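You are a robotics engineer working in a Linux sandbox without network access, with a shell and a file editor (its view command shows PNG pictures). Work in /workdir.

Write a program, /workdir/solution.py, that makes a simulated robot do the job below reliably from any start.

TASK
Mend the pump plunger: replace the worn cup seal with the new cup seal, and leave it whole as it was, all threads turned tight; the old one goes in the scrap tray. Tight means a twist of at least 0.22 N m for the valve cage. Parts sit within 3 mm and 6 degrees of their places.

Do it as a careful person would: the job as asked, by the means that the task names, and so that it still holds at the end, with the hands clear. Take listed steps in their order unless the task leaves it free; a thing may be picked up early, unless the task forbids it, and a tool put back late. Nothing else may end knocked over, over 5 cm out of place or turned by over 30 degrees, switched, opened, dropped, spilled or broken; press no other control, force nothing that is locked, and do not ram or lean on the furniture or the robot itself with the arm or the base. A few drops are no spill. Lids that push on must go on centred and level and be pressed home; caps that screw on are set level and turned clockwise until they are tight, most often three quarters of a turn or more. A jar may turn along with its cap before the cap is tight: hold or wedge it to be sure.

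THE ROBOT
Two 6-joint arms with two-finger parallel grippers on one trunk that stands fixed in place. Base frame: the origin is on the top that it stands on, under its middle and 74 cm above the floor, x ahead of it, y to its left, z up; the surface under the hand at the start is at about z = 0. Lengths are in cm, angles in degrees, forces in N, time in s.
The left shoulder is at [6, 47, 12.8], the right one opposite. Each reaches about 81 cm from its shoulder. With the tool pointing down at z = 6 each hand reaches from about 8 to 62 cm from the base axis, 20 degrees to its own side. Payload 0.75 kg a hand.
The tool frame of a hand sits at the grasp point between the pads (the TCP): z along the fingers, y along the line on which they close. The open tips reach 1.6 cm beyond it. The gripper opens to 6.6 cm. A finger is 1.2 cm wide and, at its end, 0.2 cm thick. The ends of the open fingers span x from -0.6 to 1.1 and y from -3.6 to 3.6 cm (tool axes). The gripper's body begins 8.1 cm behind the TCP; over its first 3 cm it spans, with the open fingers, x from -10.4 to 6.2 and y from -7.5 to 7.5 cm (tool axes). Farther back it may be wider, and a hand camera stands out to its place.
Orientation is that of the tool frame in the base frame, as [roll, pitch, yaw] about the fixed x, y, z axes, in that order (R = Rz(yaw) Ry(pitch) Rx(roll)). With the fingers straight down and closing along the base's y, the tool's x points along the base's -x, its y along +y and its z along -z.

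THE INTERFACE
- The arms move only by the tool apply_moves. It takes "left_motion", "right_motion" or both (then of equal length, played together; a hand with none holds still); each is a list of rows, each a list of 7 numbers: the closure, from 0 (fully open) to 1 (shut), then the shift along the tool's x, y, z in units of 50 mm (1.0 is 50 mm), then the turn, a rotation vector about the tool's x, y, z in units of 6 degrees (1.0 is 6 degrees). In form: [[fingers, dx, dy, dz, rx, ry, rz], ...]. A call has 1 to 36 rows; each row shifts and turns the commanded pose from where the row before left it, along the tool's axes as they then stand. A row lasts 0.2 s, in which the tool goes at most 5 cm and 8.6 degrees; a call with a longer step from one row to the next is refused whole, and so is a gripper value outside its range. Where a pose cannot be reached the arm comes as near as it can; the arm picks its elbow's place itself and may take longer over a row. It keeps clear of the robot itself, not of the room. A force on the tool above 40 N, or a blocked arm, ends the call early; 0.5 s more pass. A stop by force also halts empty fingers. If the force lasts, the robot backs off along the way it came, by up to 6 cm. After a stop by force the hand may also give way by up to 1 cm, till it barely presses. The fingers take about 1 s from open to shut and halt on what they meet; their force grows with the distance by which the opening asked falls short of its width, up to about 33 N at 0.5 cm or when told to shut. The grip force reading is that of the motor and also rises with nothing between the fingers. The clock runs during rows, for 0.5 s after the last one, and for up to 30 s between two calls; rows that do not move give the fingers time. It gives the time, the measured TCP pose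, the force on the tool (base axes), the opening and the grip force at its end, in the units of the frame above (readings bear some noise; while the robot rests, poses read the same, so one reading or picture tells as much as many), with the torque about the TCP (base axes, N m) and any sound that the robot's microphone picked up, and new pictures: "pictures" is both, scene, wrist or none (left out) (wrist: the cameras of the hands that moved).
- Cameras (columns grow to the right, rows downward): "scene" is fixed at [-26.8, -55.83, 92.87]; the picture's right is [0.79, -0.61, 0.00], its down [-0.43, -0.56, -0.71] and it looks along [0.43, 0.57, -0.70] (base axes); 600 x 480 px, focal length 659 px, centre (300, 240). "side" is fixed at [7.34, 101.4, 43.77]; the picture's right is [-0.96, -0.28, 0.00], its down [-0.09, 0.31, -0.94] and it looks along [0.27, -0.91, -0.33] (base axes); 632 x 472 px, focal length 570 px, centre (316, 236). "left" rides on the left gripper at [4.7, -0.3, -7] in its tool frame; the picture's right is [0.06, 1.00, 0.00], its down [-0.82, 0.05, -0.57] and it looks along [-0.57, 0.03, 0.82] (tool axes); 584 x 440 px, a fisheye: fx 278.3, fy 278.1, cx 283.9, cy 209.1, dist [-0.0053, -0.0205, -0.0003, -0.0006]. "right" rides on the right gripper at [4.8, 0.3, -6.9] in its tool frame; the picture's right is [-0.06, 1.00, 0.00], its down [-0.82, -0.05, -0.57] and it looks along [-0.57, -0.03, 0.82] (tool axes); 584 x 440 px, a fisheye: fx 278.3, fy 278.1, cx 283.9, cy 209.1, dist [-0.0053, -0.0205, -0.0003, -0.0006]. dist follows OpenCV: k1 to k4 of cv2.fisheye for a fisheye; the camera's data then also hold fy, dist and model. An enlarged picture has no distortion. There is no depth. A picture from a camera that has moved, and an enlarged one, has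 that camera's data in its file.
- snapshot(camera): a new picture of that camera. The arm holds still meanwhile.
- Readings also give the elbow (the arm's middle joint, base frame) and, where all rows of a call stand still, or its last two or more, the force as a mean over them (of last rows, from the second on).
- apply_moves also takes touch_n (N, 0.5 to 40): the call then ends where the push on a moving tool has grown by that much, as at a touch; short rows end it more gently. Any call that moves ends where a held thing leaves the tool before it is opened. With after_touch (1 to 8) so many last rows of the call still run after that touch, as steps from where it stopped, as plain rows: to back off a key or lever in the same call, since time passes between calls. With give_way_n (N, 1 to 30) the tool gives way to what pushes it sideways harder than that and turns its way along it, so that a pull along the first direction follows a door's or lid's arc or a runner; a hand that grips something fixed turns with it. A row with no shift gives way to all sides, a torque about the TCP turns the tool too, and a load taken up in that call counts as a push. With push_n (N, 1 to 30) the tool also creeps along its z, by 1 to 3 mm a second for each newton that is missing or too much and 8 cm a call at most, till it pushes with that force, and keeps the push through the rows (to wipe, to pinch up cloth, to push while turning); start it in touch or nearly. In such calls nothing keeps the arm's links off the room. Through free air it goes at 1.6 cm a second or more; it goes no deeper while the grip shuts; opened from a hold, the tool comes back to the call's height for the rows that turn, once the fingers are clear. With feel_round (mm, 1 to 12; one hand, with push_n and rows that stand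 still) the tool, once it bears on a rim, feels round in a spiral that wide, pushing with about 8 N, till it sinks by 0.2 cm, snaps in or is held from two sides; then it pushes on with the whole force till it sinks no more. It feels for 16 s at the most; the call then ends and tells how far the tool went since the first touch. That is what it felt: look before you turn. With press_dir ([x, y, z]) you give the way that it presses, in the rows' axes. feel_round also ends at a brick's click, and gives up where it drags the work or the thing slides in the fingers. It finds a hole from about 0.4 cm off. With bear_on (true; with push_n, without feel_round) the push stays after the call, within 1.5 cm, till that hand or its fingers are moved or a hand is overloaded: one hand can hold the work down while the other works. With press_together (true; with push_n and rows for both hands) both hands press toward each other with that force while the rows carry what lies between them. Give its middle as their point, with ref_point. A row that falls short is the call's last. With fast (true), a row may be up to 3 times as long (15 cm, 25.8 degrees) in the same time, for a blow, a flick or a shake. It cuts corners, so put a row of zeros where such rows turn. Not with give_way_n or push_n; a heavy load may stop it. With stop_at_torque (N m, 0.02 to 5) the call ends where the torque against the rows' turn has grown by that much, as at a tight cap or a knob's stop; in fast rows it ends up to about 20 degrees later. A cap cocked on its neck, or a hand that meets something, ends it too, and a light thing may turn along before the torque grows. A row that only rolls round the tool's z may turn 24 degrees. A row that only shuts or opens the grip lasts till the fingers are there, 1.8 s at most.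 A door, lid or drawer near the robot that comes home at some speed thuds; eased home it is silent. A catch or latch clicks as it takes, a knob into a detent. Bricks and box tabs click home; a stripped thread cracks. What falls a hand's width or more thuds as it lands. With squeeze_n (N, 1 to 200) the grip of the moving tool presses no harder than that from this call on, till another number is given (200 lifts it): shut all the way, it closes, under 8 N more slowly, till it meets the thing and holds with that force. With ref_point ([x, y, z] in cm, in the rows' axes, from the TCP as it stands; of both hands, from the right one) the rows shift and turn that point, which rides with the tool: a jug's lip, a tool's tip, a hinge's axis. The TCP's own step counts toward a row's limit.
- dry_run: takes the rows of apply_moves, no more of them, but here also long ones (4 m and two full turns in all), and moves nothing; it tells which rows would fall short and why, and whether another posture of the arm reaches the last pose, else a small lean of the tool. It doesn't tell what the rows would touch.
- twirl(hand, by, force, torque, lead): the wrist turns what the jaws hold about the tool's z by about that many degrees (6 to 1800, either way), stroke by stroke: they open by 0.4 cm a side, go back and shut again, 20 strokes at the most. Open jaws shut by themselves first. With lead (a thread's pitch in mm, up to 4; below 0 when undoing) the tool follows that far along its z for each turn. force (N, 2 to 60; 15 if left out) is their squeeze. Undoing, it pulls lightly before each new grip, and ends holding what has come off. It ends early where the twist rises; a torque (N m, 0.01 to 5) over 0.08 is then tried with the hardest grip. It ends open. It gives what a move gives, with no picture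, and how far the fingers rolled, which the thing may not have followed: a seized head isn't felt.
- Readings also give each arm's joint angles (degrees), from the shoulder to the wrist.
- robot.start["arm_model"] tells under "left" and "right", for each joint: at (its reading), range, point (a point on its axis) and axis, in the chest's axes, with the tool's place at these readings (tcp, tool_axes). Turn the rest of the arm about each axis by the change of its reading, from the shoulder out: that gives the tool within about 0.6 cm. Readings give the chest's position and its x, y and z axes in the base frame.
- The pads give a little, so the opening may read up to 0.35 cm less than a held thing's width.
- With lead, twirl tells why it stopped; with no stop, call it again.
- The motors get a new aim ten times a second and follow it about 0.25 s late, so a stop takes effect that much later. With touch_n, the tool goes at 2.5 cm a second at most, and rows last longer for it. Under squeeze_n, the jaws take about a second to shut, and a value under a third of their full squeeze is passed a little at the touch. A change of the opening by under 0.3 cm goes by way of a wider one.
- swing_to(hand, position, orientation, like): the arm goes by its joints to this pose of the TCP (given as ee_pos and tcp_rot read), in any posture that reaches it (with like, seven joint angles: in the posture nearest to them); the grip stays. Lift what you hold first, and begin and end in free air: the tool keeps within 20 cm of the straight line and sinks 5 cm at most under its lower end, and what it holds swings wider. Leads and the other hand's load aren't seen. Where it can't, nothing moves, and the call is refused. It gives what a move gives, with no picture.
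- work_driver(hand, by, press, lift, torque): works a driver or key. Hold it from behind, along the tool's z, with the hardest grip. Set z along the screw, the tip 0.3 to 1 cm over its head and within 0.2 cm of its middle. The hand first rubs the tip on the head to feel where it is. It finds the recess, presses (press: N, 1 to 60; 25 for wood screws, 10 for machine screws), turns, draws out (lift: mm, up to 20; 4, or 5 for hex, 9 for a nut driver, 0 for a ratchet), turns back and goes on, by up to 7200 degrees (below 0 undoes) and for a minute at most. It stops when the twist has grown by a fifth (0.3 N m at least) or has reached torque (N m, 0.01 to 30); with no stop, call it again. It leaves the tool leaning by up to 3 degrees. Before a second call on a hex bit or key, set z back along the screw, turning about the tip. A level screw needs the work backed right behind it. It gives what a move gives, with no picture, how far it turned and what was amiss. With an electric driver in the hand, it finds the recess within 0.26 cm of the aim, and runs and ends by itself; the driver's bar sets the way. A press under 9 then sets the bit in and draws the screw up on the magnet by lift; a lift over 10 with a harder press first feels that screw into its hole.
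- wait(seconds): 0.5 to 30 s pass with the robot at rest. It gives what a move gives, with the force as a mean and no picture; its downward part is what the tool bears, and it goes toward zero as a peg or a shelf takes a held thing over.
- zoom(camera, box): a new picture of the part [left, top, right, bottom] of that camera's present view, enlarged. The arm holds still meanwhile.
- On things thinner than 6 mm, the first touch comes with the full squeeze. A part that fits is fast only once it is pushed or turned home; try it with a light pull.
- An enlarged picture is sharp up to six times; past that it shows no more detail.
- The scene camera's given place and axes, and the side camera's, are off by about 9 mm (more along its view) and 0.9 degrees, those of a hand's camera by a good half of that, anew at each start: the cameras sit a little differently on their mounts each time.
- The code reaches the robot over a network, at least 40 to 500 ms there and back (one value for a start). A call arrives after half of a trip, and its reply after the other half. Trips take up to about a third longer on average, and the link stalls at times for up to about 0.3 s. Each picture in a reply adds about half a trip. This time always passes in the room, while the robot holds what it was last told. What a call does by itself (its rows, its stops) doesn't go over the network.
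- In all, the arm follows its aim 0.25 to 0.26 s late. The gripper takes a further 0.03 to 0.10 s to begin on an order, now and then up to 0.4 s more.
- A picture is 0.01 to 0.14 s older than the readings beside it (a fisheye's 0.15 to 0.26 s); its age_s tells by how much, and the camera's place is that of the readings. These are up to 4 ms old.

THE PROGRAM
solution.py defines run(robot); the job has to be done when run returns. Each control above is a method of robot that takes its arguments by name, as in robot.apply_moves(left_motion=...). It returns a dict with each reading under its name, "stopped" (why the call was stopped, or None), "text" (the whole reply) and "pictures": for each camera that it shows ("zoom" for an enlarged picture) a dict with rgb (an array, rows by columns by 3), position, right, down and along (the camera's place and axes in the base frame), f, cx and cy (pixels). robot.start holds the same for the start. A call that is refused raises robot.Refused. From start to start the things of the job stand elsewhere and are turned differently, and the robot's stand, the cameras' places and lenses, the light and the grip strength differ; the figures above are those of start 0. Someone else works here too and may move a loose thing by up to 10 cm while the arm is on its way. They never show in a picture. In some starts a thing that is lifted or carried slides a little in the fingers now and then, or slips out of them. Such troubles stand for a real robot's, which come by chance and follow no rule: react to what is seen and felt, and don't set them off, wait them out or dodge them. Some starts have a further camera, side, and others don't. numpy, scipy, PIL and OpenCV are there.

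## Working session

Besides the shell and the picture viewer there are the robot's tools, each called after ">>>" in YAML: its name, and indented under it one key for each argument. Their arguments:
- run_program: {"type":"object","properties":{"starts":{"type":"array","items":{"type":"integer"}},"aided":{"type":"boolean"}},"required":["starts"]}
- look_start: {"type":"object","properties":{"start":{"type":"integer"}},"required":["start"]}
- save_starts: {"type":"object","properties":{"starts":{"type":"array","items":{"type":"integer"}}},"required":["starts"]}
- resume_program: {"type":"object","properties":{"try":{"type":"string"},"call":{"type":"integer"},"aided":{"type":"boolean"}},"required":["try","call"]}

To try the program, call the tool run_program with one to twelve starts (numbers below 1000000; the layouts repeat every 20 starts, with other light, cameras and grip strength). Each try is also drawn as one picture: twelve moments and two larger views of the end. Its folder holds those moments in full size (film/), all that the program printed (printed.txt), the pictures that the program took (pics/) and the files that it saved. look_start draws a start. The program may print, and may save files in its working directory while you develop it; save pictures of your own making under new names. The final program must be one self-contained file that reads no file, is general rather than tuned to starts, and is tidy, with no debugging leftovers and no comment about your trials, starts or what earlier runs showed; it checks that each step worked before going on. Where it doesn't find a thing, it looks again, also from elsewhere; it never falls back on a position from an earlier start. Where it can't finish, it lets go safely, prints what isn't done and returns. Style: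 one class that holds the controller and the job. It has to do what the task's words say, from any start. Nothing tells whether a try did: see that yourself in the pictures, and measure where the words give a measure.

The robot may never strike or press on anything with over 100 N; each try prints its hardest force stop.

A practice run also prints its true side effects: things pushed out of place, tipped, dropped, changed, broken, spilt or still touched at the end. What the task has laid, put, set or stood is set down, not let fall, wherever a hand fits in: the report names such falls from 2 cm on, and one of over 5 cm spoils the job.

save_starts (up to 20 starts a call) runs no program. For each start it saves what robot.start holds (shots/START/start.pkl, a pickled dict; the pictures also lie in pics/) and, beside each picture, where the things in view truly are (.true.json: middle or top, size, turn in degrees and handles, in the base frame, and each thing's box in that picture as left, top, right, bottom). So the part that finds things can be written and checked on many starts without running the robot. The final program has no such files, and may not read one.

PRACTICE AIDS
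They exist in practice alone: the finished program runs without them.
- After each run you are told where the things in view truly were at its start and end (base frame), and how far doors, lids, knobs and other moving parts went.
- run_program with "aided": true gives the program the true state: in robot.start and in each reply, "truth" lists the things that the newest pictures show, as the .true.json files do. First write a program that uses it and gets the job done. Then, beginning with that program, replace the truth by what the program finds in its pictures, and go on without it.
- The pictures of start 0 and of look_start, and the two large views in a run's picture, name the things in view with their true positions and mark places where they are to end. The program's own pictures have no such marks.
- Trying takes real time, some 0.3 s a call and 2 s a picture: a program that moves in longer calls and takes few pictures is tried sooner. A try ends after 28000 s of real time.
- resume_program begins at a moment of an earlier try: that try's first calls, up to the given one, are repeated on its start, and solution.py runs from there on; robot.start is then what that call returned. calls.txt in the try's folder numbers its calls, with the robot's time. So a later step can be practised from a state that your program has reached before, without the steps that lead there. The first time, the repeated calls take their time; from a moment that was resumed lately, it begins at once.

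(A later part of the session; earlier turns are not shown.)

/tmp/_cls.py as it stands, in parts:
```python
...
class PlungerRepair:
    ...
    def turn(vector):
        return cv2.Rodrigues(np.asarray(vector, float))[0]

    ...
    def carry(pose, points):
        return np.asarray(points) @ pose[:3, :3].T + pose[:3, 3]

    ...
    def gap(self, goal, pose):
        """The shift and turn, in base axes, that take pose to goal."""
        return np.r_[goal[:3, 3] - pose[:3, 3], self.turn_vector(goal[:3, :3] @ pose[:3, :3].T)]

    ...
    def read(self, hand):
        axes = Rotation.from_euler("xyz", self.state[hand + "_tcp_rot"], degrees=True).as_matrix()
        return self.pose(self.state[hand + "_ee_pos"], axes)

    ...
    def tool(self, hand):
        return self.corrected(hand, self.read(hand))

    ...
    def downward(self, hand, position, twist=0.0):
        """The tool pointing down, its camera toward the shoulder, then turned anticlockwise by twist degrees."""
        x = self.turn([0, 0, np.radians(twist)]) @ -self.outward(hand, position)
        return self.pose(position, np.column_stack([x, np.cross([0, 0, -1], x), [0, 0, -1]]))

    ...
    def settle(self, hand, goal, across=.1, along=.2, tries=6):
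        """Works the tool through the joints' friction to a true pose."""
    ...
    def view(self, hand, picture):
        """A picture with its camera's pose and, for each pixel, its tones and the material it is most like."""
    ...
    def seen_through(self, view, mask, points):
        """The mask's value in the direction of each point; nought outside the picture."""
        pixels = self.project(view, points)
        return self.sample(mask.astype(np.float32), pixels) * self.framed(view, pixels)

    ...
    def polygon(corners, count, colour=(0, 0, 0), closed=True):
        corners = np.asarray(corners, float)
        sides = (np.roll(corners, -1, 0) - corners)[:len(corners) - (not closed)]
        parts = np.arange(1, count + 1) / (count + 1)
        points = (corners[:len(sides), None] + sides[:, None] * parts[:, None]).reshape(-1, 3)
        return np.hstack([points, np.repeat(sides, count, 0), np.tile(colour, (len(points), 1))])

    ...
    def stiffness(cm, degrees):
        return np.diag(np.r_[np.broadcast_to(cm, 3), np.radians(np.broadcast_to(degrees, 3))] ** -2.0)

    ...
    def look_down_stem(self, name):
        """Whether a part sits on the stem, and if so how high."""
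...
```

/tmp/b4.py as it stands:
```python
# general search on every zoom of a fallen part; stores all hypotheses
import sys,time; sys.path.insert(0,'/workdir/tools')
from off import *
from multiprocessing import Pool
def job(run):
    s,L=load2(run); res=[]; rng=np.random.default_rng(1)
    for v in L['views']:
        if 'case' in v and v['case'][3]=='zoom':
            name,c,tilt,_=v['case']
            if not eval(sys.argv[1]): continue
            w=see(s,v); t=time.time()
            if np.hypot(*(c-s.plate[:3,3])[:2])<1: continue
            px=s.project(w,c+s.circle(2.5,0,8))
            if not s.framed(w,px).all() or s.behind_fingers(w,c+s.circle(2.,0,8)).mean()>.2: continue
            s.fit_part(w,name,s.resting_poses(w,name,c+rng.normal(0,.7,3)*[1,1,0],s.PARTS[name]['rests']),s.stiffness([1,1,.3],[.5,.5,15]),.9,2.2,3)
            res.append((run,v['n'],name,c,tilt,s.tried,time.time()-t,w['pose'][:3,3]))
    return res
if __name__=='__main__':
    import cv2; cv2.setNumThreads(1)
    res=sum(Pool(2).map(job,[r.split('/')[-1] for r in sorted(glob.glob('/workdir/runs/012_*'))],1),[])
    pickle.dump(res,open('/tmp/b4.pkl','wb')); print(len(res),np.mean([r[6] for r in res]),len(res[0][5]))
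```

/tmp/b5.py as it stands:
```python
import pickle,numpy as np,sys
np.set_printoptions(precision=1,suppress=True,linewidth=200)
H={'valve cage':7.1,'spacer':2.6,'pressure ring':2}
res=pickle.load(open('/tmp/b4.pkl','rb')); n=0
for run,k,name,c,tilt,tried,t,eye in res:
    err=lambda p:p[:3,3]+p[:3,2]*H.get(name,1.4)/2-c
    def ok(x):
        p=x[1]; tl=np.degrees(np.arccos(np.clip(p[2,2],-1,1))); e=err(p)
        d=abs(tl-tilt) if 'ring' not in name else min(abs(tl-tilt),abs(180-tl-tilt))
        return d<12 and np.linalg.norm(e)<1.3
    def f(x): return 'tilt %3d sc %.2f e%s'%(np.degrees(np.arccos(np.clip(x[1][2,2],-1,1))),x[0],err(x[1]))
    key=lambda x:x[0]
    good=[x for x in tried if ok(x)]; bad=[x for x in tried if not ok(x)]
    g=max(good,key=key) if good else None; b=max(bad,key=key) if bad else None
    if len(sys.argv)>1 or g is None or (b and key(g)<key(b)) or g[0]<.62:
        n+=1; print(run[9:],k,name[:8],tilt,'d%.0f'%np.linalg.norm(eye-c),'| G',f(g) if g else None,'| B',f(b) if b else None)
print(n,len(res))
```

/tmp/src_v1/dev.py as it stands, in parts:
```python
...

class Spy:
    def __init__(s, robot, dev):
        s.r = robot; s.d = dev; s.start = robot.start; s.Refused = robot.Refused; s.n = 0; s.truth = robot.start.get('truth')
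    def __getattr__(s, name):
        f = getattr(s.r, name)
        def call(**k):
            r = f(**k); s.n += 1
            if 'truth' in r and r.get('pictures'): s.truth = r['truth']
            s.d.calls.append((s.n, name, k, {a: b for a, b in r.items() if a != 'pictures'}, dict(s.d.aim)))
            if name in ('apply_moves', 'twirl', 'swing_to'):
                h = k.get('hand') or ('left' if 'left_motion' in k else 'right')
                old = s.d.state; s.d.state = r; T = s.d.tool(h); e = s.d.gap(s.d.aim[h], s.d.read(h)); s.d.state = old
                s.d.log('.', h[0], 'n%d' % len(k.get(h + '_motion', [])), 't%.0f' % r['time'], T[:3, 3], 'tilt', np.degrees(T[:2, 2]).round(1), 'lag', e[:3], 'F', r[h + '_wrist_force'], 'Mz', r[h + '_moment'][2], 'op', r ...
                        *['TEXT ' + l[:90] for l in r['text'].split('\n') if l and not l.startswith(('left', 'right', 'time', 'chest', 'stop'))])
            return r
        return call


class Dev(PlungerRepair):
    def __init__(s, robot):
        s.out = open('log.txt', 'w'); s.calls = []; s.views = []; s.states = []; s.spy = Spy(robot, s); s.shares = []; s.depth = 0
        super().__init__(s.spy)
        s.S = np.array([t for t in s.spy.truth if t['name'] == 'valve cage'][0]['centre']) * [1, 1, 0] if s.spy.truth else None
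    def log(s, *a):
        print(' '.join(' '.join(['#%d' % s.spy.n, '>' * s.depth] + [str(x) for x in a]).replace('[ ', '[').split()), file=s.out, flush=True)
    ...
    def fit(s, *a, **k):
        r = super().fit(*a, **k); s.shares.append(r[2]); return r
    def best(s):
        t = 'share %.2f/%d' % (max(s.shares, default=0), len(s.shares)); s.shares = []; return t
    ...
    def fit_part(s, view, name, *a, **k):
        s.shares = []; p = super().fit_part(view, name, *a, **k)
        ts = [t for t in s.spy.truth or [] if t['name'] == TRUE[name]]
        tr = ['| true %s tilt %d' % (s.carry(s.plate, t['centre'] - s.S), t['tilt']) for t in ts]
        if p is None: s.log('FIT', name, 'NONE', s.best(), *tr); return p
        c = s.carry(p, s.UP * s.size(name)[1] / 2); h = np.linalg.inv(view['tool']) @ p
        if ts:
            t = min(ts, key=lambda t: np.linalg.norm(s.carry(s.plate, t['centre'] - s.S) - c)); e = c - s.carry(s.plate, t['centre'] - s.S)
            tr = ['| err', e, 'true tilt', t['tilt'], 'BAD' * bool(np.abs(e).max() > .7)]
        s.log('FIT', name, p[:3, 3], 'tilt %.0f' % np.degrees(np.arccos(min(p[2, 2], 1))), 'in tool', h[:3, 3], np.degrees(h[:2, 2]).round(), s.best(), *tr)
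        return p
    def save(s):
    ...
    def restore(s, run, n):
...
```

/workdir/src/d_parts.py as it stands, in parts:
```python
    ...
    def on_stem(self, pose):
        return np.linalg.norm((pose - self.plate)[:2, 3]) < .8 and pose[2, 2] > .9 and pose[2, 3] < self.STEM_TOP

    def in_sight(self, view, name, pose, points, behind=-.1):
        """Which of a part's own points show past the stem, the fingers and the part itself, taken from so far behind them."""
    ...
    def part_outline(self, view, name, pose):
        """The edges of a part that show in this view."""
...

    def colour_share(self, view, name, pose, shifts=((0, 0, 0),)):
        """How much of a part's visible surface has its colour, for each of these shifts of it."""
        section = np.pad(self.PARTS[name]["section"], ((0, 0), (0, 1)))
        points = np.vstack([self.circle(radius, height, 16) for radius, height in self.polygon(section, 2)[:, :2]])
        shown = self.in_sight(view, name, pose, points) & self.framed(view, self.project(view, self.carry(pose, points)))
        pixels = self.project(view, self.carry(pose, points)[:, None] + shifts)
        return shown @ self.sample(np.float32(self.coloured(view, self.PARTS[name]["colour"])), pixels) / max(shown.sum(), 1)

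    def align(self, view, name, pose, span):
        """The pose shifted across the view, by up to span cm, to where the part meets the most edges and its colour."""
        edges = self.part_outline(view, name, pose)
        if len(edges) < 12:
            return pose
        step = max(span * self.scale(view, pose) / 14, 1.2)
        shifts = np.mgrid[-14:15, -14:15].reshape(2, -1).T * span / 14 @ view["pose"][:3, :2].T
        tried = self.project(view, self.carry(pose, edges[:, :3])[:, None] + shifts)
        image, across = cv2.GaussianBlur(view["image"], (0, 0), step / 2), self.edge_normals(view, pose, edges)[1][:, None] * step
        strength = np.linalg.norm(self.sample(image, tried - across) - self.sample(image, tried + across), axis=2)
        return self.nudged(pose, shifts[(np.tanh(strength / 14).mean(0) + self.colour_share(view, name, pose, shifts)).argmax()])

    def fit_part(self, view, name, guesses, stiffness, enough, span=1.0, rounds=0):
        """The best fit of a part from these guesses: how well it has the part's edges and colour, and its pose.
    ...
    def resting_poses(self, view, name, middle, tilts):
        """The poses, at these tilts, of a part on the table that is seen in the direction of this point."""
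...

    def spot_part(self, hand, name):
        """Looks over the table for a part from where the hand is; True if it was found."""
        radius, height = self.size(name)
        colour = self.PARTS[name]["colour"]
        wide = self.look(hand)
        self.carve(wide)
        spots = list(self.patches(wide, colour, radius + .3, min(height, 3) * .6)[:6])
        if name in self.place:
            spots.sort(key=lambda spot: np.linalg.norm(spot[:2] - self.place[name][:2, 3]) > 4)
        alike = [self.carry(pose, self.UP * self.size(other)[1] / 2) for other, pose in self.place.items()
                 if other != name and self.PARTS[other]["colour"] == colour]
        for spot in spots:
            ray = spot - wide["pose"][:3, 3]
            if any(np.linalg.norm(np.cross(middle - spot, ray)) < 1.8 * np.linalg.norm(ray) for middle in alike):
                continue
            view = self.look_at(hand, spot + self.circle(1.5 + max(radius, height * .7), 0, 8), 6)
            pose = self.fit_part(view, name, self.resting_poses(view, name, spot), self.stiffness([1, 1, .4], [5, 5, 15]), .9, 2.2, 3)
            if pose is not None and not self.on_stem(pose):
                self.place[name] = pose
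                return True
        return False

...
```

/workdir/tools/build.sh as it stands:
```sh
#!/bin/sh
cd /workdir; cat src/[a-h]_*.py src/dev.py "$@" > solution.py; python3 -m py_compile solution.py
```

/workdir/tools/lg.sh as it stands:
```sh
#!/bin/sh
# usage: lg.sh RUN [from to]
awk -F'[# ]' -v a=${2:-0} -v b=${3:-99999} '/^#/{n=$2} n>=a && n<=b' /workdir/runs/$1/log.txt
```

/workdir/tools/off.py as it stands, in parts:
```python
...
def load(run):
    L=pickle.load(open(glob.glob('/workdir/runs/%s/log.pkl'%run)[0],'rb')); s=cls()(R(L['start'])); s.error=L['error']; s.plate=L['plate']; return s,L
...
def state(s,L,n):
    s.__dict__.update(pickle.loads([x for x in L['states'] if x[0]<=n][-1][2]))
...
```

View /tmp/a.png

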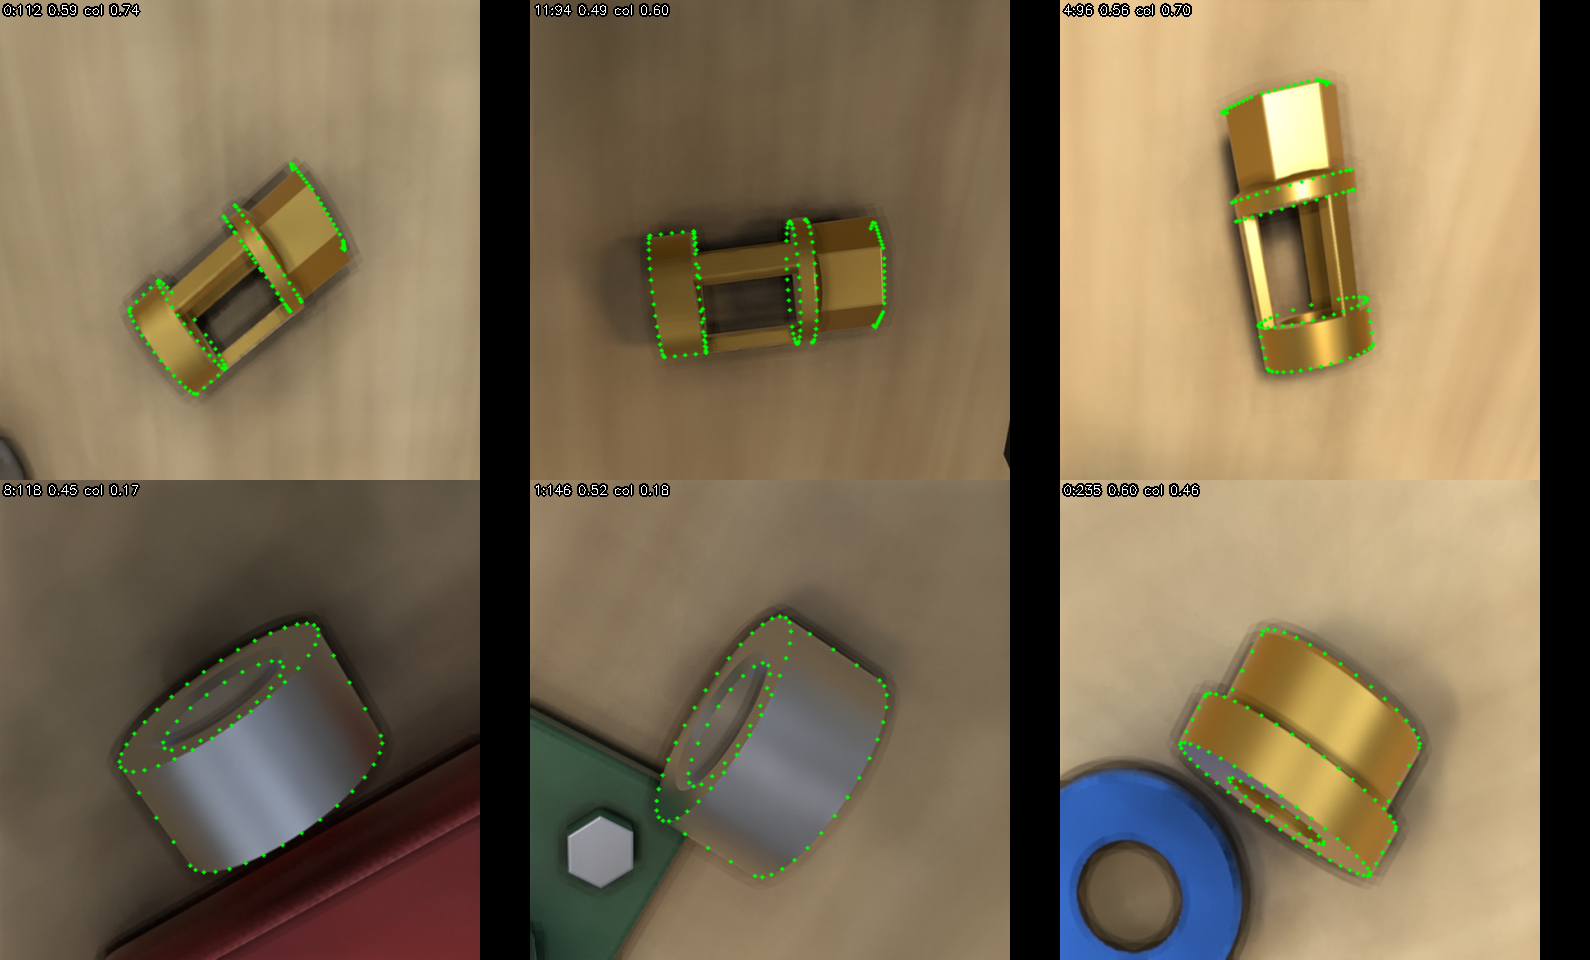

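```bash
cd /workdir; python3 - <<'E'
p='src/d_parts.py'; t=open(p).read()
a=t.index('    def colour_share('); b=t.index('    def align(')
t=t[:a]+'''    def colour_share(self, view, name, pose, shifts=((0, 0, 0),)):
        """How much of what shows of a part has its colour, for each of these shifts of it."""
        strips = self.polygon(np.insert(self.PARTS[name]["section"], 1, 0, 1), 2)[:, :6].reshape(-1, 2, 3)
        points, along = np.vstack([strips @ self.turn(self.UP * step * np.pi / 8) for step in range(16)]).transpose(1, 0, 2)
        rays = self.carry(np.linalg.inv(pose), view["pose"][:3, 3]) - points
        areas = np.abs((np.cross(along, np.cross(self.UP, points)) * rays).sum(1)) * self.in_sight(view, name, pose, points)
        coloured = self.seen_through(view, self.coloured(view, self.PARTS[name]["colour"]), self.carry(pose, points)[:, None] + shifts)
        return areas @ coloured / (areas.sum() + 1)

'''+t[b:]
a=t.index('    def spot_part(')
t=t[:a]+'''    def fit_loose(self, view, name, spot):
        """The best fit of a part that stands or lies on the table near a spot or, if that fits better, leans there."""
        flat = self.fit_part(view, name, self.resting_poses(view, name, spot, self.PARTS[name]["rests"]),
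                             self.stiffness([1, 1, .3], [.5, .5, 15]), .9, 2.2, 3)
        if not .25 < flat[0] < .85:
            return flat
        leaning = self.fit_part(view, name, self.resting_poses(view, name, spot, range(14, 170, 19)),
                                self.stiffness([1, 1, .5], [12, 12, 15]), .9, 2.2, 3)
        return leaning if leaning[0] > flat[0] + .1 else flat

'''+t[a:]
open(p,'w').write(t)
p='/tmp/b4.py'; t=open(p).read()
import re
t=re.sub(r"s\.fit_part\(.*\n","r=s.fit_loose(w,name,c+rng.normal(0,.7,3)*[1,1,0]); s.tried=[r+(s.colour_share(w,name,r[1])[0],len(s.part_outline(w,name,r[1])))]\n",t)
open(p,'w').write(t)
E
cat >> /tmp/b5.py <<'E'
import collections
g=collections.defaultdict(list)
for run,k,name,c,tilt,tried,t,eye in res: g[name[-4:],'up' if tilt<5 else 'inv' if tilt>175 else 'lie' if 70<tilt<95 else 'lean'].append([tried[0][0],tried[0][2],tried[0][3],t])
np.set_printoptions(precision=2)
for k in sorted(g): print(k,len(g[k]),'min',np.min(g[k],0),'median',np.median(g[k],0))
E
export OMP_NUM_THREADS=1; time python3 /tmp/b4.py "True" && python3 /tmp/b5.py; sed -n 1,3p runs/011_start29/calls.txt | cut -c1-300; wc -l runs/011_start29/calls.txt
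```

```text
Still running in the background as job /tmp/bash_jobs.1000/3ad2b8fcb69b (pid 4780).
```

```bash
cat /tmp/bash_jobs.1000/3ad2b8fcb69b/stdout /tmp/bash_jobs.1000/3ad2b8fcb69b/stderr; cd /workdir; grep -h -o "TEXT .*" runs/01[02]*/log.txt | sed 's/[0-9.]\+/N/g' | sort | uniq -c | sort -rn | head -12; python3 - <<'E'
import pickle,glob
for f in glob.glob('/workdir/runs/012*/log.pkl'):
    L=pickle.load(open(f,'rb')); k=0
    for c in L['calls']:
        if 'out of reach' in c[3]['text']:
            k+=1
            if k==1: print(f,c[0],[l for l in c[3]['text'].split('\n') if 'reach' in l],c[3]['stopped'],list(c[3])[-6:])
    if k: print(k)
E
```

```text
168 7.050539527620588 1
0 112 valve ca 91 d29 | G tilt  92 sc 0.59 e[0.  0.1 0.1] | B None
0 115 valve ca 91 d24 | G tilt  92 sc 0.56 e[0.  0.  0.1] | B None
0 188 sound se 170 d28 | G None | B tilt   2 sc 0.89 e[ 0.1 -0.1 -0.6]
1 96 valve ca 91 d28 | G tilt  89 sc 0.61 e[ 0.2  0.  -0.7] | B None
10 86 valve ca 91 d30 | G tilt  89 sc 0.60 e[-0.1  0.   0.1] | B None
10 92 valve ca 91 d24 | G tilt  92 sc 0.58 e[-0.2  0.  -0.1] | B None
11 94 valve ca 91 d25 | G tilt  91 sc 0.51 e[-0.  -0.  -0.1] | B None
11 252 new seal 71 d29 | G None | B tilt 107 sc 0.86 e[-0.1 -0.1  0.2]
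2 96 valve ca 91 d29 | G tilt  91 sc 0.52 e[ 0.1  0.1 -0.1] | B None
3 112 valve ca 91 d25 | G tilt  90 sc 0.61 e[ 0.2  0.1 -0.7] | B None
4 93 valve ca 91 d30 | G tilt  90 sc 0.60 e[ 0.1 -0.2  0.2] | B None
4 96 valve ca 91 d25 | G tilt  89 sc 0.48 e[ 0.1 -0.1 -0.1] | B None
8 90 valve ca 91 d33 | G tilt  90 sc 0.61 e[-0.2 -0.1  0.3] | B None
8 93 valve ca 91 d29 | G tilt  90 sc 0.60 e[-0. -0.  0.] | B None
14 168
('acer', 'inv') 17 min [  0.62   0.46 120.     0.07] median [  0.93   0.93 124.     0.75]
('acer', 'lie') 5 min [  0.82   0.82 110.     0.68] median [  0.91   0.89 112.     0.81]
('acer', 'up') 10 min [ 0.92  0.94 87.    0.04] median [ 0.97  0.97 92.    0.04]
('cage', 'inv') 2 min [ 0.85  0.92 55.    0.29] median [ 0.88  0.96 74.    3.51]
('cage', 'lie') 25 min [  0.48   0.59 109.    26.2 ] median [  0.64   0.71 133.    31.91]
('cage', 'up') 2 min [  0.89   0.87 140.     0.07] median [  0.92   0.9  141.     3.35]
('ring', 'inv') 11 min [ 0.93  0.75 76.    0.03] median [ 0.98  0.78 85.    0.03]
('ring', 'lie') 6 min [ 0.81  0.46 42.    2.12] median [ 0.85  0.56 77.    5.07]
('ring', 'up') 13 min [ 0.94  0.55 85.    0.03] median [ 0.99  0.65 85.    0.03]
('seal', 'inv') 9 min [ 0.91  0.98 66.    0.06] median [ 0.97  1.   69.    0.06]
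('seal', 'lean') 48 min [ 0.86  0.94 54.    1.87] median [ 0.91  1.   70.    5.39]
('seal', 'lie') 9 min [ 0.77  0.87 52.    0.13] median [ 0.89  0.99 68.    3.14]
('seal', 'up') 11 min [ 0.84  0.94 55.    0.03] median [ 0.97  1.   69.    0.04]
1 3.8 s apply_moves
2 6.9 s apply_moves
3 7.0 s snapshot
282 runs/011_start29/calls.txt

real	10m10.787s
user	17m46.554s
sys	0m57.020s
     40 TEXT heard: thud
      2 TEXT heard: thud, thud
/workdir/runs/012_start2/log.pkl 94 ["left hand out of reach, approached as far as the arm can: row 5 (row 5: the arm would meet the robot's body; short by 0.8 cm and 1.0 degrees)"] None ['right_joint angles', 'right_elbow', "left joints allow a turn about the tool's z of", 'chest position', 'chest axes', 'truth']
1
```

```bash
cd /workdir; tools/lg.sh 012_start2 91 101 | cut -c1-230; python3 - <<'E'
import pickle
L=pickle.load(open('/workdir/runs/012_start2/log.pkl','rb'))
print([c for c in L['calls'] if c[0]==94][0][3]['text'])
E
```

```text
#91 . l n11 t156 [5.33 9.34 24.02] tilt [0.1 -0.3] lag [-0.01 -0.23 -0.01] F [0.9, 11.1, -5.7] Mz 0.04 op 6.58 0.0 j6 -40.9
#94 . l n7 t158 [-1.11 10.85 23.98] tilt [0.9 0.3] lag [-2.87 0.09 0.11] F [6.5, 0.4, -2.2] Mz 0.12 op 6.58 0.0 j6 -17.6
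#96 PICK_OFF_STEM pressure ring
#96 > LOOK_DOWN_STEM pressure ring
#97 >> . l n16 t163 [27.06 2.55 16.57] tilt [-0.6 -1.7] lag [-1.62 2. -0.53] F [-8.0, 15.8, -4.8] Mz -0.03 op 6.58 0.1 j6 -5.5
#98 >> FIT pressure ring [25.58 4.85 7.54] tilt 1 in tool [3. -0.34 8.99] [-2. 0.] share 0.96/1 | err [0.05 -0.01 0.31] true tilt 0
#98 > GRIP_AT left pressure ring [25.68 4.59 10.07]
#99 >> . l n7 t166 [27.18 2.27 15.81] tilt [0.4 -1.9] lag [-1.9 2.17 0.92] F [9.4, -18.5, 3.5] Mz 0.0 op 6.58 0.1 j6 -4.8
#100 >> . l n3 t167 [26.99 2.04 16.04] tilt [1.1 -2.7] lag [-1.82 2.18 0.95] F [6.6, -12.2, -0.1] Mz -0.02 op 6.58 0.1 j6 -4.5
#100 > = grip_at False
#100 = pick_off_stem False
#100 FIND pressure ring
#100 > LOOK_DOWN_STEM pressure ring
#101 >> . l n3 t169 [26.86 2.22 16.73] tilt [1.1 -2.7] lag [-1.87 2.27 0.97] F [5.9, -11.3, -0.9] Mz -0.03 op 6.58 0.0 j6 -4.1
time: 158.3
left_ee_pos: [-0.6, 11.08, 23.81]
left_tcp_rot: [178.0, -3.1, 60.8]
left_wrist_force: [6.5, 0.4, -2.2]
left_moment: [-0.97, 0.82, 0.12]
left_opening: 6.58
left_grip_force: 0.0
left_joint angles: [101.9, 2.7, 0.0, 84.9, -2.8, 94.8, -17.6]
left_elbow: [4.44, 39.71, 42.52]
left hand out of reach, approached as far as the arm can: row 5 (row 5: the arm would meet the robot's body; short by 0.8 cm and 1.0 degrees)
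right_ee_pos: [20.77, -33.0, 33.43]
right_tcp_rot: [177.2, 2.3, -139.8]
right_wrist_force: [0.7, 1.2, 0.4]
right_moment: [-0.01, -0.01, -0.02]
right_opening: 6.62
right_grip_force: 0.1
right_joint angles: [40.8, -27.0, 0.0, 95.2, 2.9, 109.5, 1.5]
right_elbow: [-0.46, -52.57, 42.25]
left joints allow a turn about the tool's z of: [0.0, -190.0]
chest position: [0.0, 0.03, 12.79]
chest axes: [[1.0, 0.0, 0.0], [0.0, 1.0, 0.0], [0.0, 0.0, 1.0]]
```

```bash
cd /workdir; sed -n 38,175p src/d_parts.py
```

```text
                    ends = [[radius * np.cos(angle), radius * np.sin(angle), height] for radius, height in (low, high)]
                    edges.append(self.polygon(ends, 3, closed=False))
        edges = np.vstack(edges)
        # Rubber shows no sharp inner edges, so a seal is fitted by its silhouette alone.
        return edges[self.in_sight(view, name, pose, edges[:, :3], 5 if "seal" in name else -.1)]

    def colour_share(self, view, name, pose, shifts=((0, 0, 0),)):
        """How much of what shows of a part has its colour, for each of these shifts of it."""
        strips = self.polygon(np.insert(self.PARTS[name]["section"], 1, 0, 1), 2)[:, :6].reshape(-1, 2, 3)
        points, along = np.vstack([strips @ self.turn(self.UP * step * np.pi / 8) for step in range(16)]).transpose(1, 0, 2)
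        rays = self.carry(np.linalg.inv(pose), view["pose"][:3, 3]) - points
        areas = np.abs((np.cross(along, np.cross(self.UP, points)) * rays).sum(1)) * self.in_sight(view, name, pose, points)
        coloured = self.seen_through(view, self.coloured(view, self.PARTS[name]["colour"]), self.carry(pose, points)[:, None] + shifts)
        return areas @ coloured / (areas.sum() + 1)

    def align(self, view, name, pose, span):
        """The pose shifted across the view, by up to span cm, to where the part meets the most edges and its colour."""
        edges = self.part_outline(view, name, pose)
        if len(edges) < 12:
            return pose
        step = max(span * self.scale(view, pose) / 14, 1.2)
        shifts = np.mgrid[-14:15, -14:15].reshape(2, -1).T * span / 14 @ view["pose"][:3, :2].T
        tried = self.project(view, self.carry(pose, edges[:, :3])[:, None] + shifts)
        image, across = cv2.GaussianBlur(view["image"], (0, 0), step / 2), self.edge_normals(view, pose, edges)[1][:, None] * step
        strength = np.linalg.norm(self.sample(image, tried - across) - self.sample(image, tried + across), axis=2)
        return self.nudged(pose, shifts[(np.tanh(strength / 14).mean(0) + self.colour_share(view, name, pose, shifts)).argmax()])

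    def fit_part(self, view, name, guesses, stiffness, enough, span=1.0, rounds=0):
        """The best fit of a part from these guesses: how well it has the part's edges and colour, and its pose.

        Each further round starts anew from poses scattered about the best fits."""
        view, chance = self.toned(view, guesses[0]), np.random.default_rng(0)
        if "seal" in name:
            view["image"] = view["image"] * np.float32([.2, 1, 2])
        outline, fits = partial(self.part_outline, view, name), []
        for _ in range(rounds + 1):
            for guess in guesses:
                pose, _, share = self.fit(view, outline, self.align(view, name, guess, span), stiffness, (7, 4, 3, 2))
                fits.append((share * min(self.colour_share(view, name, pose)[0] / self.PARTS[name]["tinted"], 1), pose))
                self.tried = fits
                if fits[-1][0] > enough:
                    return fits[-1]
            fits.sort(key=lambda fit: -fit[0])
            span, guesses = .8, [self.nudged(pose, *chance.normal(0, .35 * np.diag(stiffness).reshape(2, 3) ** -.5))
                                 for score, pose in fits[:4] * 6 if score > .3]
        return fits[0]

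    def resting_poses(self, view, name, middle, tilts):
        """The poses, at these tilts, of a part on the table that is seen in the direction of this point."""
        eye, height, poses = view["pose"][:3, 3], self.size(name)[1], []
        for tilt in np.radians(tilts):
            for yaw in np.linspace(0, 2 * np.pi, int(20 * np.sin(tilt) + 1.5), endpoint=False):
                for spin in (0, .35, .7) if name == self.CAGE else (0,):
                    pose = self.pose(axes=Rotation.from_euler("zyz", [spin, tilt, yaw]).as_matrix()) @ self.pose(-height / 2 * self.UP)
                    level = -self.hull(name, pose)[:, 2].min()
                    poses.append(self.nudged(pose, eye + (middle - eye) * (eye[2] - level) / (eye[2] - middle[2])))
        return poses

    def fit_loose(self, view, name, spot):
        """The best fit of a part that stands or lies on the table near a spot or, if that fits better, leans there."""
        flat = self.fit_part(view, name, self.resting_poses(view, name, spot, self.PARTS[name]["rests"]),
                             self.stiffness([1, 1, .3], [.5, .5, 15]), .9, 2.2, 3)
        if not .25 < flat[0] < .85:
            return flat
        leaning = self.fit_part(view, name, self.resting_poses(view, name, spot, range(14, 170, 19)),
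                                self.stiffness([1, 1, .5], [12, 12, 15]), .9, 2.2, 3)
        return leaning if leaning[0] > flat[0] + .1 else flat

    def spot_part(self, hand, name):
        """Looks over the table for a part from where the hand is; True if it was found."""
        radius, height = self.size(name)
        colour = self.PARTS[name]["colour"]
        wide = self.look(hand)
        self.carve(wide)
        spots = list(self.patches(wide, colour, radius + .3, min(height, 3) * .6)[:6])
        if name in self.place:
            spots.sort(key=lambda spot: np.linalg.norm(spot[:2] - self.place[name][:2, 3]) > 4)
        alike = [self.carry(pose, self.UP * self.size(other)[1] / 2) for other, pose in self.place.items()
                 if other != name and self.PARTS[other]["colour"] == colour]
        for spot in spots:
            ray = spot - wide["pose"][:3, 3]
            if any(np.linalg.norm(np.cross(middle - spot, ray)) < 1.8 * np.linalg.norm(ray) for middle in alike):
                continue
            view = self.look_at(hand, spot + self.circle(1.5 + max(radius, height * .7), 0, 8), 6)
            pose = self.fit_part(view, name, self.resting_poses(view, name, spot), self.stiffness([1, 1, .4], [5, 5, 15]), .9, 2.2, 3)
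            if pose is not None and not self.on_stem(pose):
                self.place[name] = pose
                return True
        return False

    def check_part(self, hand, name, *guesses):
        """Looks whether a part is at one of these poses, and notes just where it is."""
        view = self.look_at(hand, np.vstack([self.hull(name, guess) for guess in guesses]), 25)
        pose = self.fit_part(view, name, guesses, self.stiffness(.3, [1.5, 1.5, 10]), .85)
        if pose is None or min(np.linalg.norm((pose - guess)[:3, 3]) for guess in guesses) > 1:
            return False
        self.place[name] = pose
        return True

    def holds(self, hand):
        return hand in self.held and self.state[hand + "_opening"] > self.SHUT + .25

    def check_hold(self, hand):
        """Measures how the part sits in the fingers; False if it has left them."""
        if self.holds(hand):
            name, hold = self.held[hand]
            view = self.look_at(hand, self.hull(name, self.tool(hand) @ hold), 35)
            spins = [self.pose(axes=self.turn(self.UP * yaw)) for yaw in ((0, .35, -.35) if name == self.CAGE else (0,))]
            slides = [self.pose()] + [self.pose([0, 0, .4], self.turn([0, pitch, 0])) for pitch in (0, .2, -.2, .4, -.4)]
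            guesses = [view["tool"] @ slide @ hold @ spin for spin in spins for slide in slides]
            pose = self.fit_part(view, name, guesses, self.stiffness(.4, 4), .8)
            if pose is not None:
                self.held[hand] = name, np.linalg.inv(view["tool"]) @ pose
            self.state = self.robot.wait(seconds=.5)
        return self.holds(hand)

    def spot_tray(self, view, least=.7):
        found = self.footprint(view, "red", self.TRAY, least)
        self.tray = self.tray if found is None else found
        return found is not None

    def in_tray(self, name):
        middle = self.carry(np.linalg.inv(self.tray) @ self.place[name], self.UP * self.size(name)[1] / 2)
        return (np.abs(middle) < self.TRAY - [2, 2, .6]).all()
```

```bash
cd /workdir; cat > src/exp5.py <<'E'


def experiment(s):
    s.restore('012_start2', 94)
    h = 'left'
    s.aim[h] = s.read(h)
    try:
        s.state = s.robot.swing_to(hand=h, position=s.state[h + "_ee_pos"], orientation=s.state[h + "_tcp_rot"], like=s.state[h + "_joint angles"])
        print(s.state['text'][:420])
    except s.robot.Refused as e:
        print('refused', e)
    s.look_down_stem('pressure ring')
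    goal = s.downward(h, s.plate[:3, 3] + 15 * s.UP)
    print(s.settle(h, goal), s.gap(goal, s.tool(h)))
E
python3 - <<'E'
p='/workdir/src/d_parts.py'; t=open(p).read()
t=t.replace('''                self.tried = fits
''','')
t=t.replace('''                pose, _, share = self.fit(view, outline, self.align(view, name, guess, span), stiffness, (7, 4, 3, 2))
''','''                spin = np.r_[0, 0, 0, .2 * guess[:3, 2]]
                loosened = np.linalg.inv(np.linalg.inv(stiffness) + np.outer(spin, spin))
                pose, _, share = self.fit(view, outline, self.align(view, name, guess, span), loosened, (7, 4, 3, 2))
''')
t=t.replace('''            pose = self.fit_part(view, name, self.resting_poses(view, name, spot), self.stiffness([1, 1, .4], [5, 5, 15]), .9, 2.2, 3)
            if pose is not None and not self.on_stem(pose):
''','''            score, pose = self.fit_loose(view, name, spot)
            if score > .5 and not self.on_stem(pose):
''')
t=t.replace('''        pose = self.fit_part(view, name, guesses, self.stiffness(.3, [1.5, 1.5, 10]), .85)
        if pose is None or min(''','''        score, pose = self.fit_part(view, name, guesses, self.stiffness(.3, [1.5, 1.5, 10]), .85)
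        if score < .55 or min(''')
t=t.replace('''            pose = self.fit_part(view, name, guesses, self.stiffness(.4, 4), .8)
            if pose is not None:
''','''            score, pose = self.fit_part(view, name, guesses, self.stiffness(.4, 4), .8)
            if score > .55:
''')
open(p,'w').write(t)
p='/workdir/src/dev.py'; t=open(p).read()
t=t.replace("s.shares = []; p = super().fit_part(view, name, *a, **k)","s.shares = []; r = score, p = super().fit_part(view, name, *a, **k)")
t=t.replace("if p is None: s.log('FIT', name, 'NONE', s.best(), *tr); return p","if score < .45: s.log('FIT', name, 'NONE score %.2f' % score, s.best(), *tr); return r")
t=t.replace("np.degrees(h[:2, 2]).round(), s.best(), *tr)\n        return p","np.degrees(h[:2, 2]).round(), 'score %.2f' % score, s.best(), *tr)\n        return r")
open(p,'w').write(t)
E
tools/build.sh src/exp5.py; cat /tmp/b3.py 2>/dev/null | head -30; ls /tmp/*.py
```

```text
import pickle,glob,numpy as np
np.set_printoptions(precision=1,suppress=True)
for f in sorted(glob.glob('runs/0*/log.pkl')):
    if f[5:8] not in ('007','009','010','012'): continue
    L=pickle.load(open(f,'rb')); last={}
    for c in [(0,'',{},L['start'])]+list(L['calls']):
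        r=c[3]
        if 'left_ee_pos' in r: hands=np.array([r['left_ee_pos'],r['right_ee_pos']]); op=[r['left_opening'],r['right_opening']]; gf=max(r['left_grip_force'],r['right_grip_force'])
        if gf>5:
            for k in list(last):
                last[k]=[x for x in last[k] if np.linalg.norm(hands-x[0],axis=1).min()>6]
        tr=r.get('truth') or []
        for name in {t['name'] for t in tr if 'centre' in t}:
            ps=[np.array(t['centre']) for t in tr if t['name']==name]
            if name=='cup seal' and len(ps)<2: continue
            for p,n in last.get(name,[]):
                d=min(np.linalg.norm(p-q) for q in ps)
                if d>1.5 and p[2]<4: print(f[5:-8],name,'moved',p,'->',ps,'between calls',n,c[0],'hands',hands.ravel())
            last[name]=[(p,c[0]) for p in ps]
/tmp/_cls.py
/tmp/a.py
/tmp/b1.py
/tmp/b2.py
/tmp/b3.py
/tmp/b4.py
/tmp/b5.py
/tmp/b6.py
/tmp/b7.py
/tmp/ba.py
/tmp/col.py
/tmp/f.py
/tmp/geo.py
/tmp/j.py
/tmp/j2.py
/tmp/mk.py
/tmp/t1.py
/tmp/t2.py
/tmp/t3.py
/tmp/t4.py
/tmp/t5.py
/tmp/t6.py
/tmp/t7.py
```

>>> resume_program:
  try: "012_start2"
  call: 94
  aided: true

```text
start 2: the program crashed; ended at 158 s after 0 calls; force stops 0; side effects: none; picture: runs/013_start2/film.png
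truly, at the start (base frame, cm): cup seal middle [9.8, 11.2, 0.7], turned -51.0 degrees; seal spacer middle [25.5, 5.0, 5.5], turned -90.0 degrees; cup seal middle [25.5, 5.0, 7.5], turned -90.0 degrees; pressure ring middle [25.5, 5.0, 8.2], turned -90.0 degrees; valve cage middle [25.5, 5.0, 12.7], turned -90.0 degrees; worn cup seal middle [25.5, 5.0, 4.5], turned -90.0 degrees; scrap top [16.4, -19.7, 0.4], turned -85.0 degrees; scrap tray middle [16.4, -19.7, 1.4], turned -85.0 degrees; pump plunger leaflet middle [55.4, 32.1, 13.3], turned -84.0 degrees
truly, at the end (base frame, cm): cup seal middle [-6.8, 24.1, 0.7], turned -53.0 degrees; seal spacer middle [25.5, 5.0, 5.5], turned -90.0 degrees; cup seal middle [25.5, 5.0, 7.5], turned -90.0 degrees; pressure ring middle [25.5, 5.0, 8.2], turned -90.0 degrees; valve cage middle [-0.4, 12.0, 1.9], turned -134.0 degrees; worn cup seal middle [25.5, 5.0, 4.5], turned -90.0 degrees; scrap top [16.4, -19.7, 0.4], turned -85.0 degrees; scrap tray middle [16.4, -19.7, 1.4], turned -85.0 degrees
Traceback (most recent call last):
  File "solution.py", line 1311, in run
    d = Dev(robot)
  File "solution.py", line 1253, in __init__
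    super().__init__(s.spy)
    ~~~~~~~~~~~~~~~~^^^^^^^
  File "solution.py", line 63, in __init__
    self.mount = {h: np.linalg.inv(self.read(h)) @ self.camera_pose(robot.start["pictures"][h]) for h in self.HANDS}
                                                                    ~~~~~~~~~~~~~~~~~~~~~~~^^^
KeyError: 'left'
```

```bash
cd /workdir; python3 - <<'E'
p='/workdir/src/dev.py'; t=open(p).read()
t=t.replace("        super().__init__(s.spy)\n","        if RESUME: s.spy.start = pickle.load(open('/workdir/runs/%s/log.pkl' % RESUME[0], 'rb'))['start']\n        super().__init__(s.spy)\n        if RESUME: s.restore(*RESUME); return\n")
t=t.replace("\n\nclass Spy:","RESUME = None\n\n\nclass Spy:")
open(p,'w').write(t)
p='/workdir/src/exp5.py'; t=open(p).read()
t=t.replace("    s.restore('012_start2', 94)\n","")+"\n\nRESUME = '012_start2', 94\n"
open(p,'w').write(t)
E
tools/build.sh src/exp5.py
```

```text
(no output)
```

>>> resume_program:
  try: "012_start2"
  call: 94
  aided: true

```text
start 2: the program ran to its end; ended at 166 s after 4 calls; force stops 0; side effects: none; picture: runs/014_start2/film.png
truly, at the start (base frame, cm): cup seal middle [9.8, 11.2, 0.7], turned -51.0 degrees; seal spacer middle [25.5, 5.0, 5.5], turned -90.0 degrees; cup seal middle [25.5, 5.0, 7.5], turned -90.0 degrees; pressure ring middle [25.5, 5.0, 8.2], turned -90.0 degrees; valve cage middle [25.5, 5.0, 12.7], turned -90.0 degrees; worn cup seal middle [25.5, 5.0, 4.5], turned -90.0 degrees; scrap top [16.4, -19.7, 0.4], turned -85.0 degrees; scrap tray middle [16.4, -19.7, 1.4], turned -85.0 degrees; pump plunger leaflet middle [55.4, 32.1, 13.3], turned -84.0 degrees
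truly, at the end (base frame, cm): cup seal middle [-6.8, 24.1, 0.7], turned -53.0 degrees; seal spacer middle [25.5, 5.0, 5.5], turned -90.0 degrees; cup seal middle [25.5, 5.0, 7.5], turned -90.0 degrees; pressure ring middle [25.5, 5.0, 8.2], turned -90.0 degrees; valve cage middle [-0.4, 12.0, 1.9], turned -134.0 degrees; worn cup seal middle [25.5, 5.0, 4.5], turned -90.0 degrees; scrap top [16.4, -19.7, 0.4], turned -85.0 degrees; scrap tray middle [16.4, -19.7, 1.4], turned -85.0 degrees; pump plunger leaflet middle [55.4, 32.1, 13.3], turned -84.0 degrees
time: 159.3
left_ee_pos: [-0.53, 11.1, 23.82]
left_tcp_rot: [178.0, -3.1, 60.6]
left_wrist_force: [1.2, 1.1, 1.6]
left_moment: [-0.69, 0.22, -0.06]
left_opening: 6.6
left_grip_force: 0.0
left_joint angles: [101.9, 2.7, 0.0, 84.9, -2.8, 94.8, -17.9]
left_elbow: [4.25, 39.59, 42.55]
right_ee_pos: [20.77, -33.0, 33.43]
right_tcp_rot: [177.2, 2.3, -139.8]
right_wrist_force: [1.3, -0.7, 0.9]
right_moment: [-0.02, -0.01, 0
True [-0.03 -0.05  0.05  0.   -0.   -0.  ]
```

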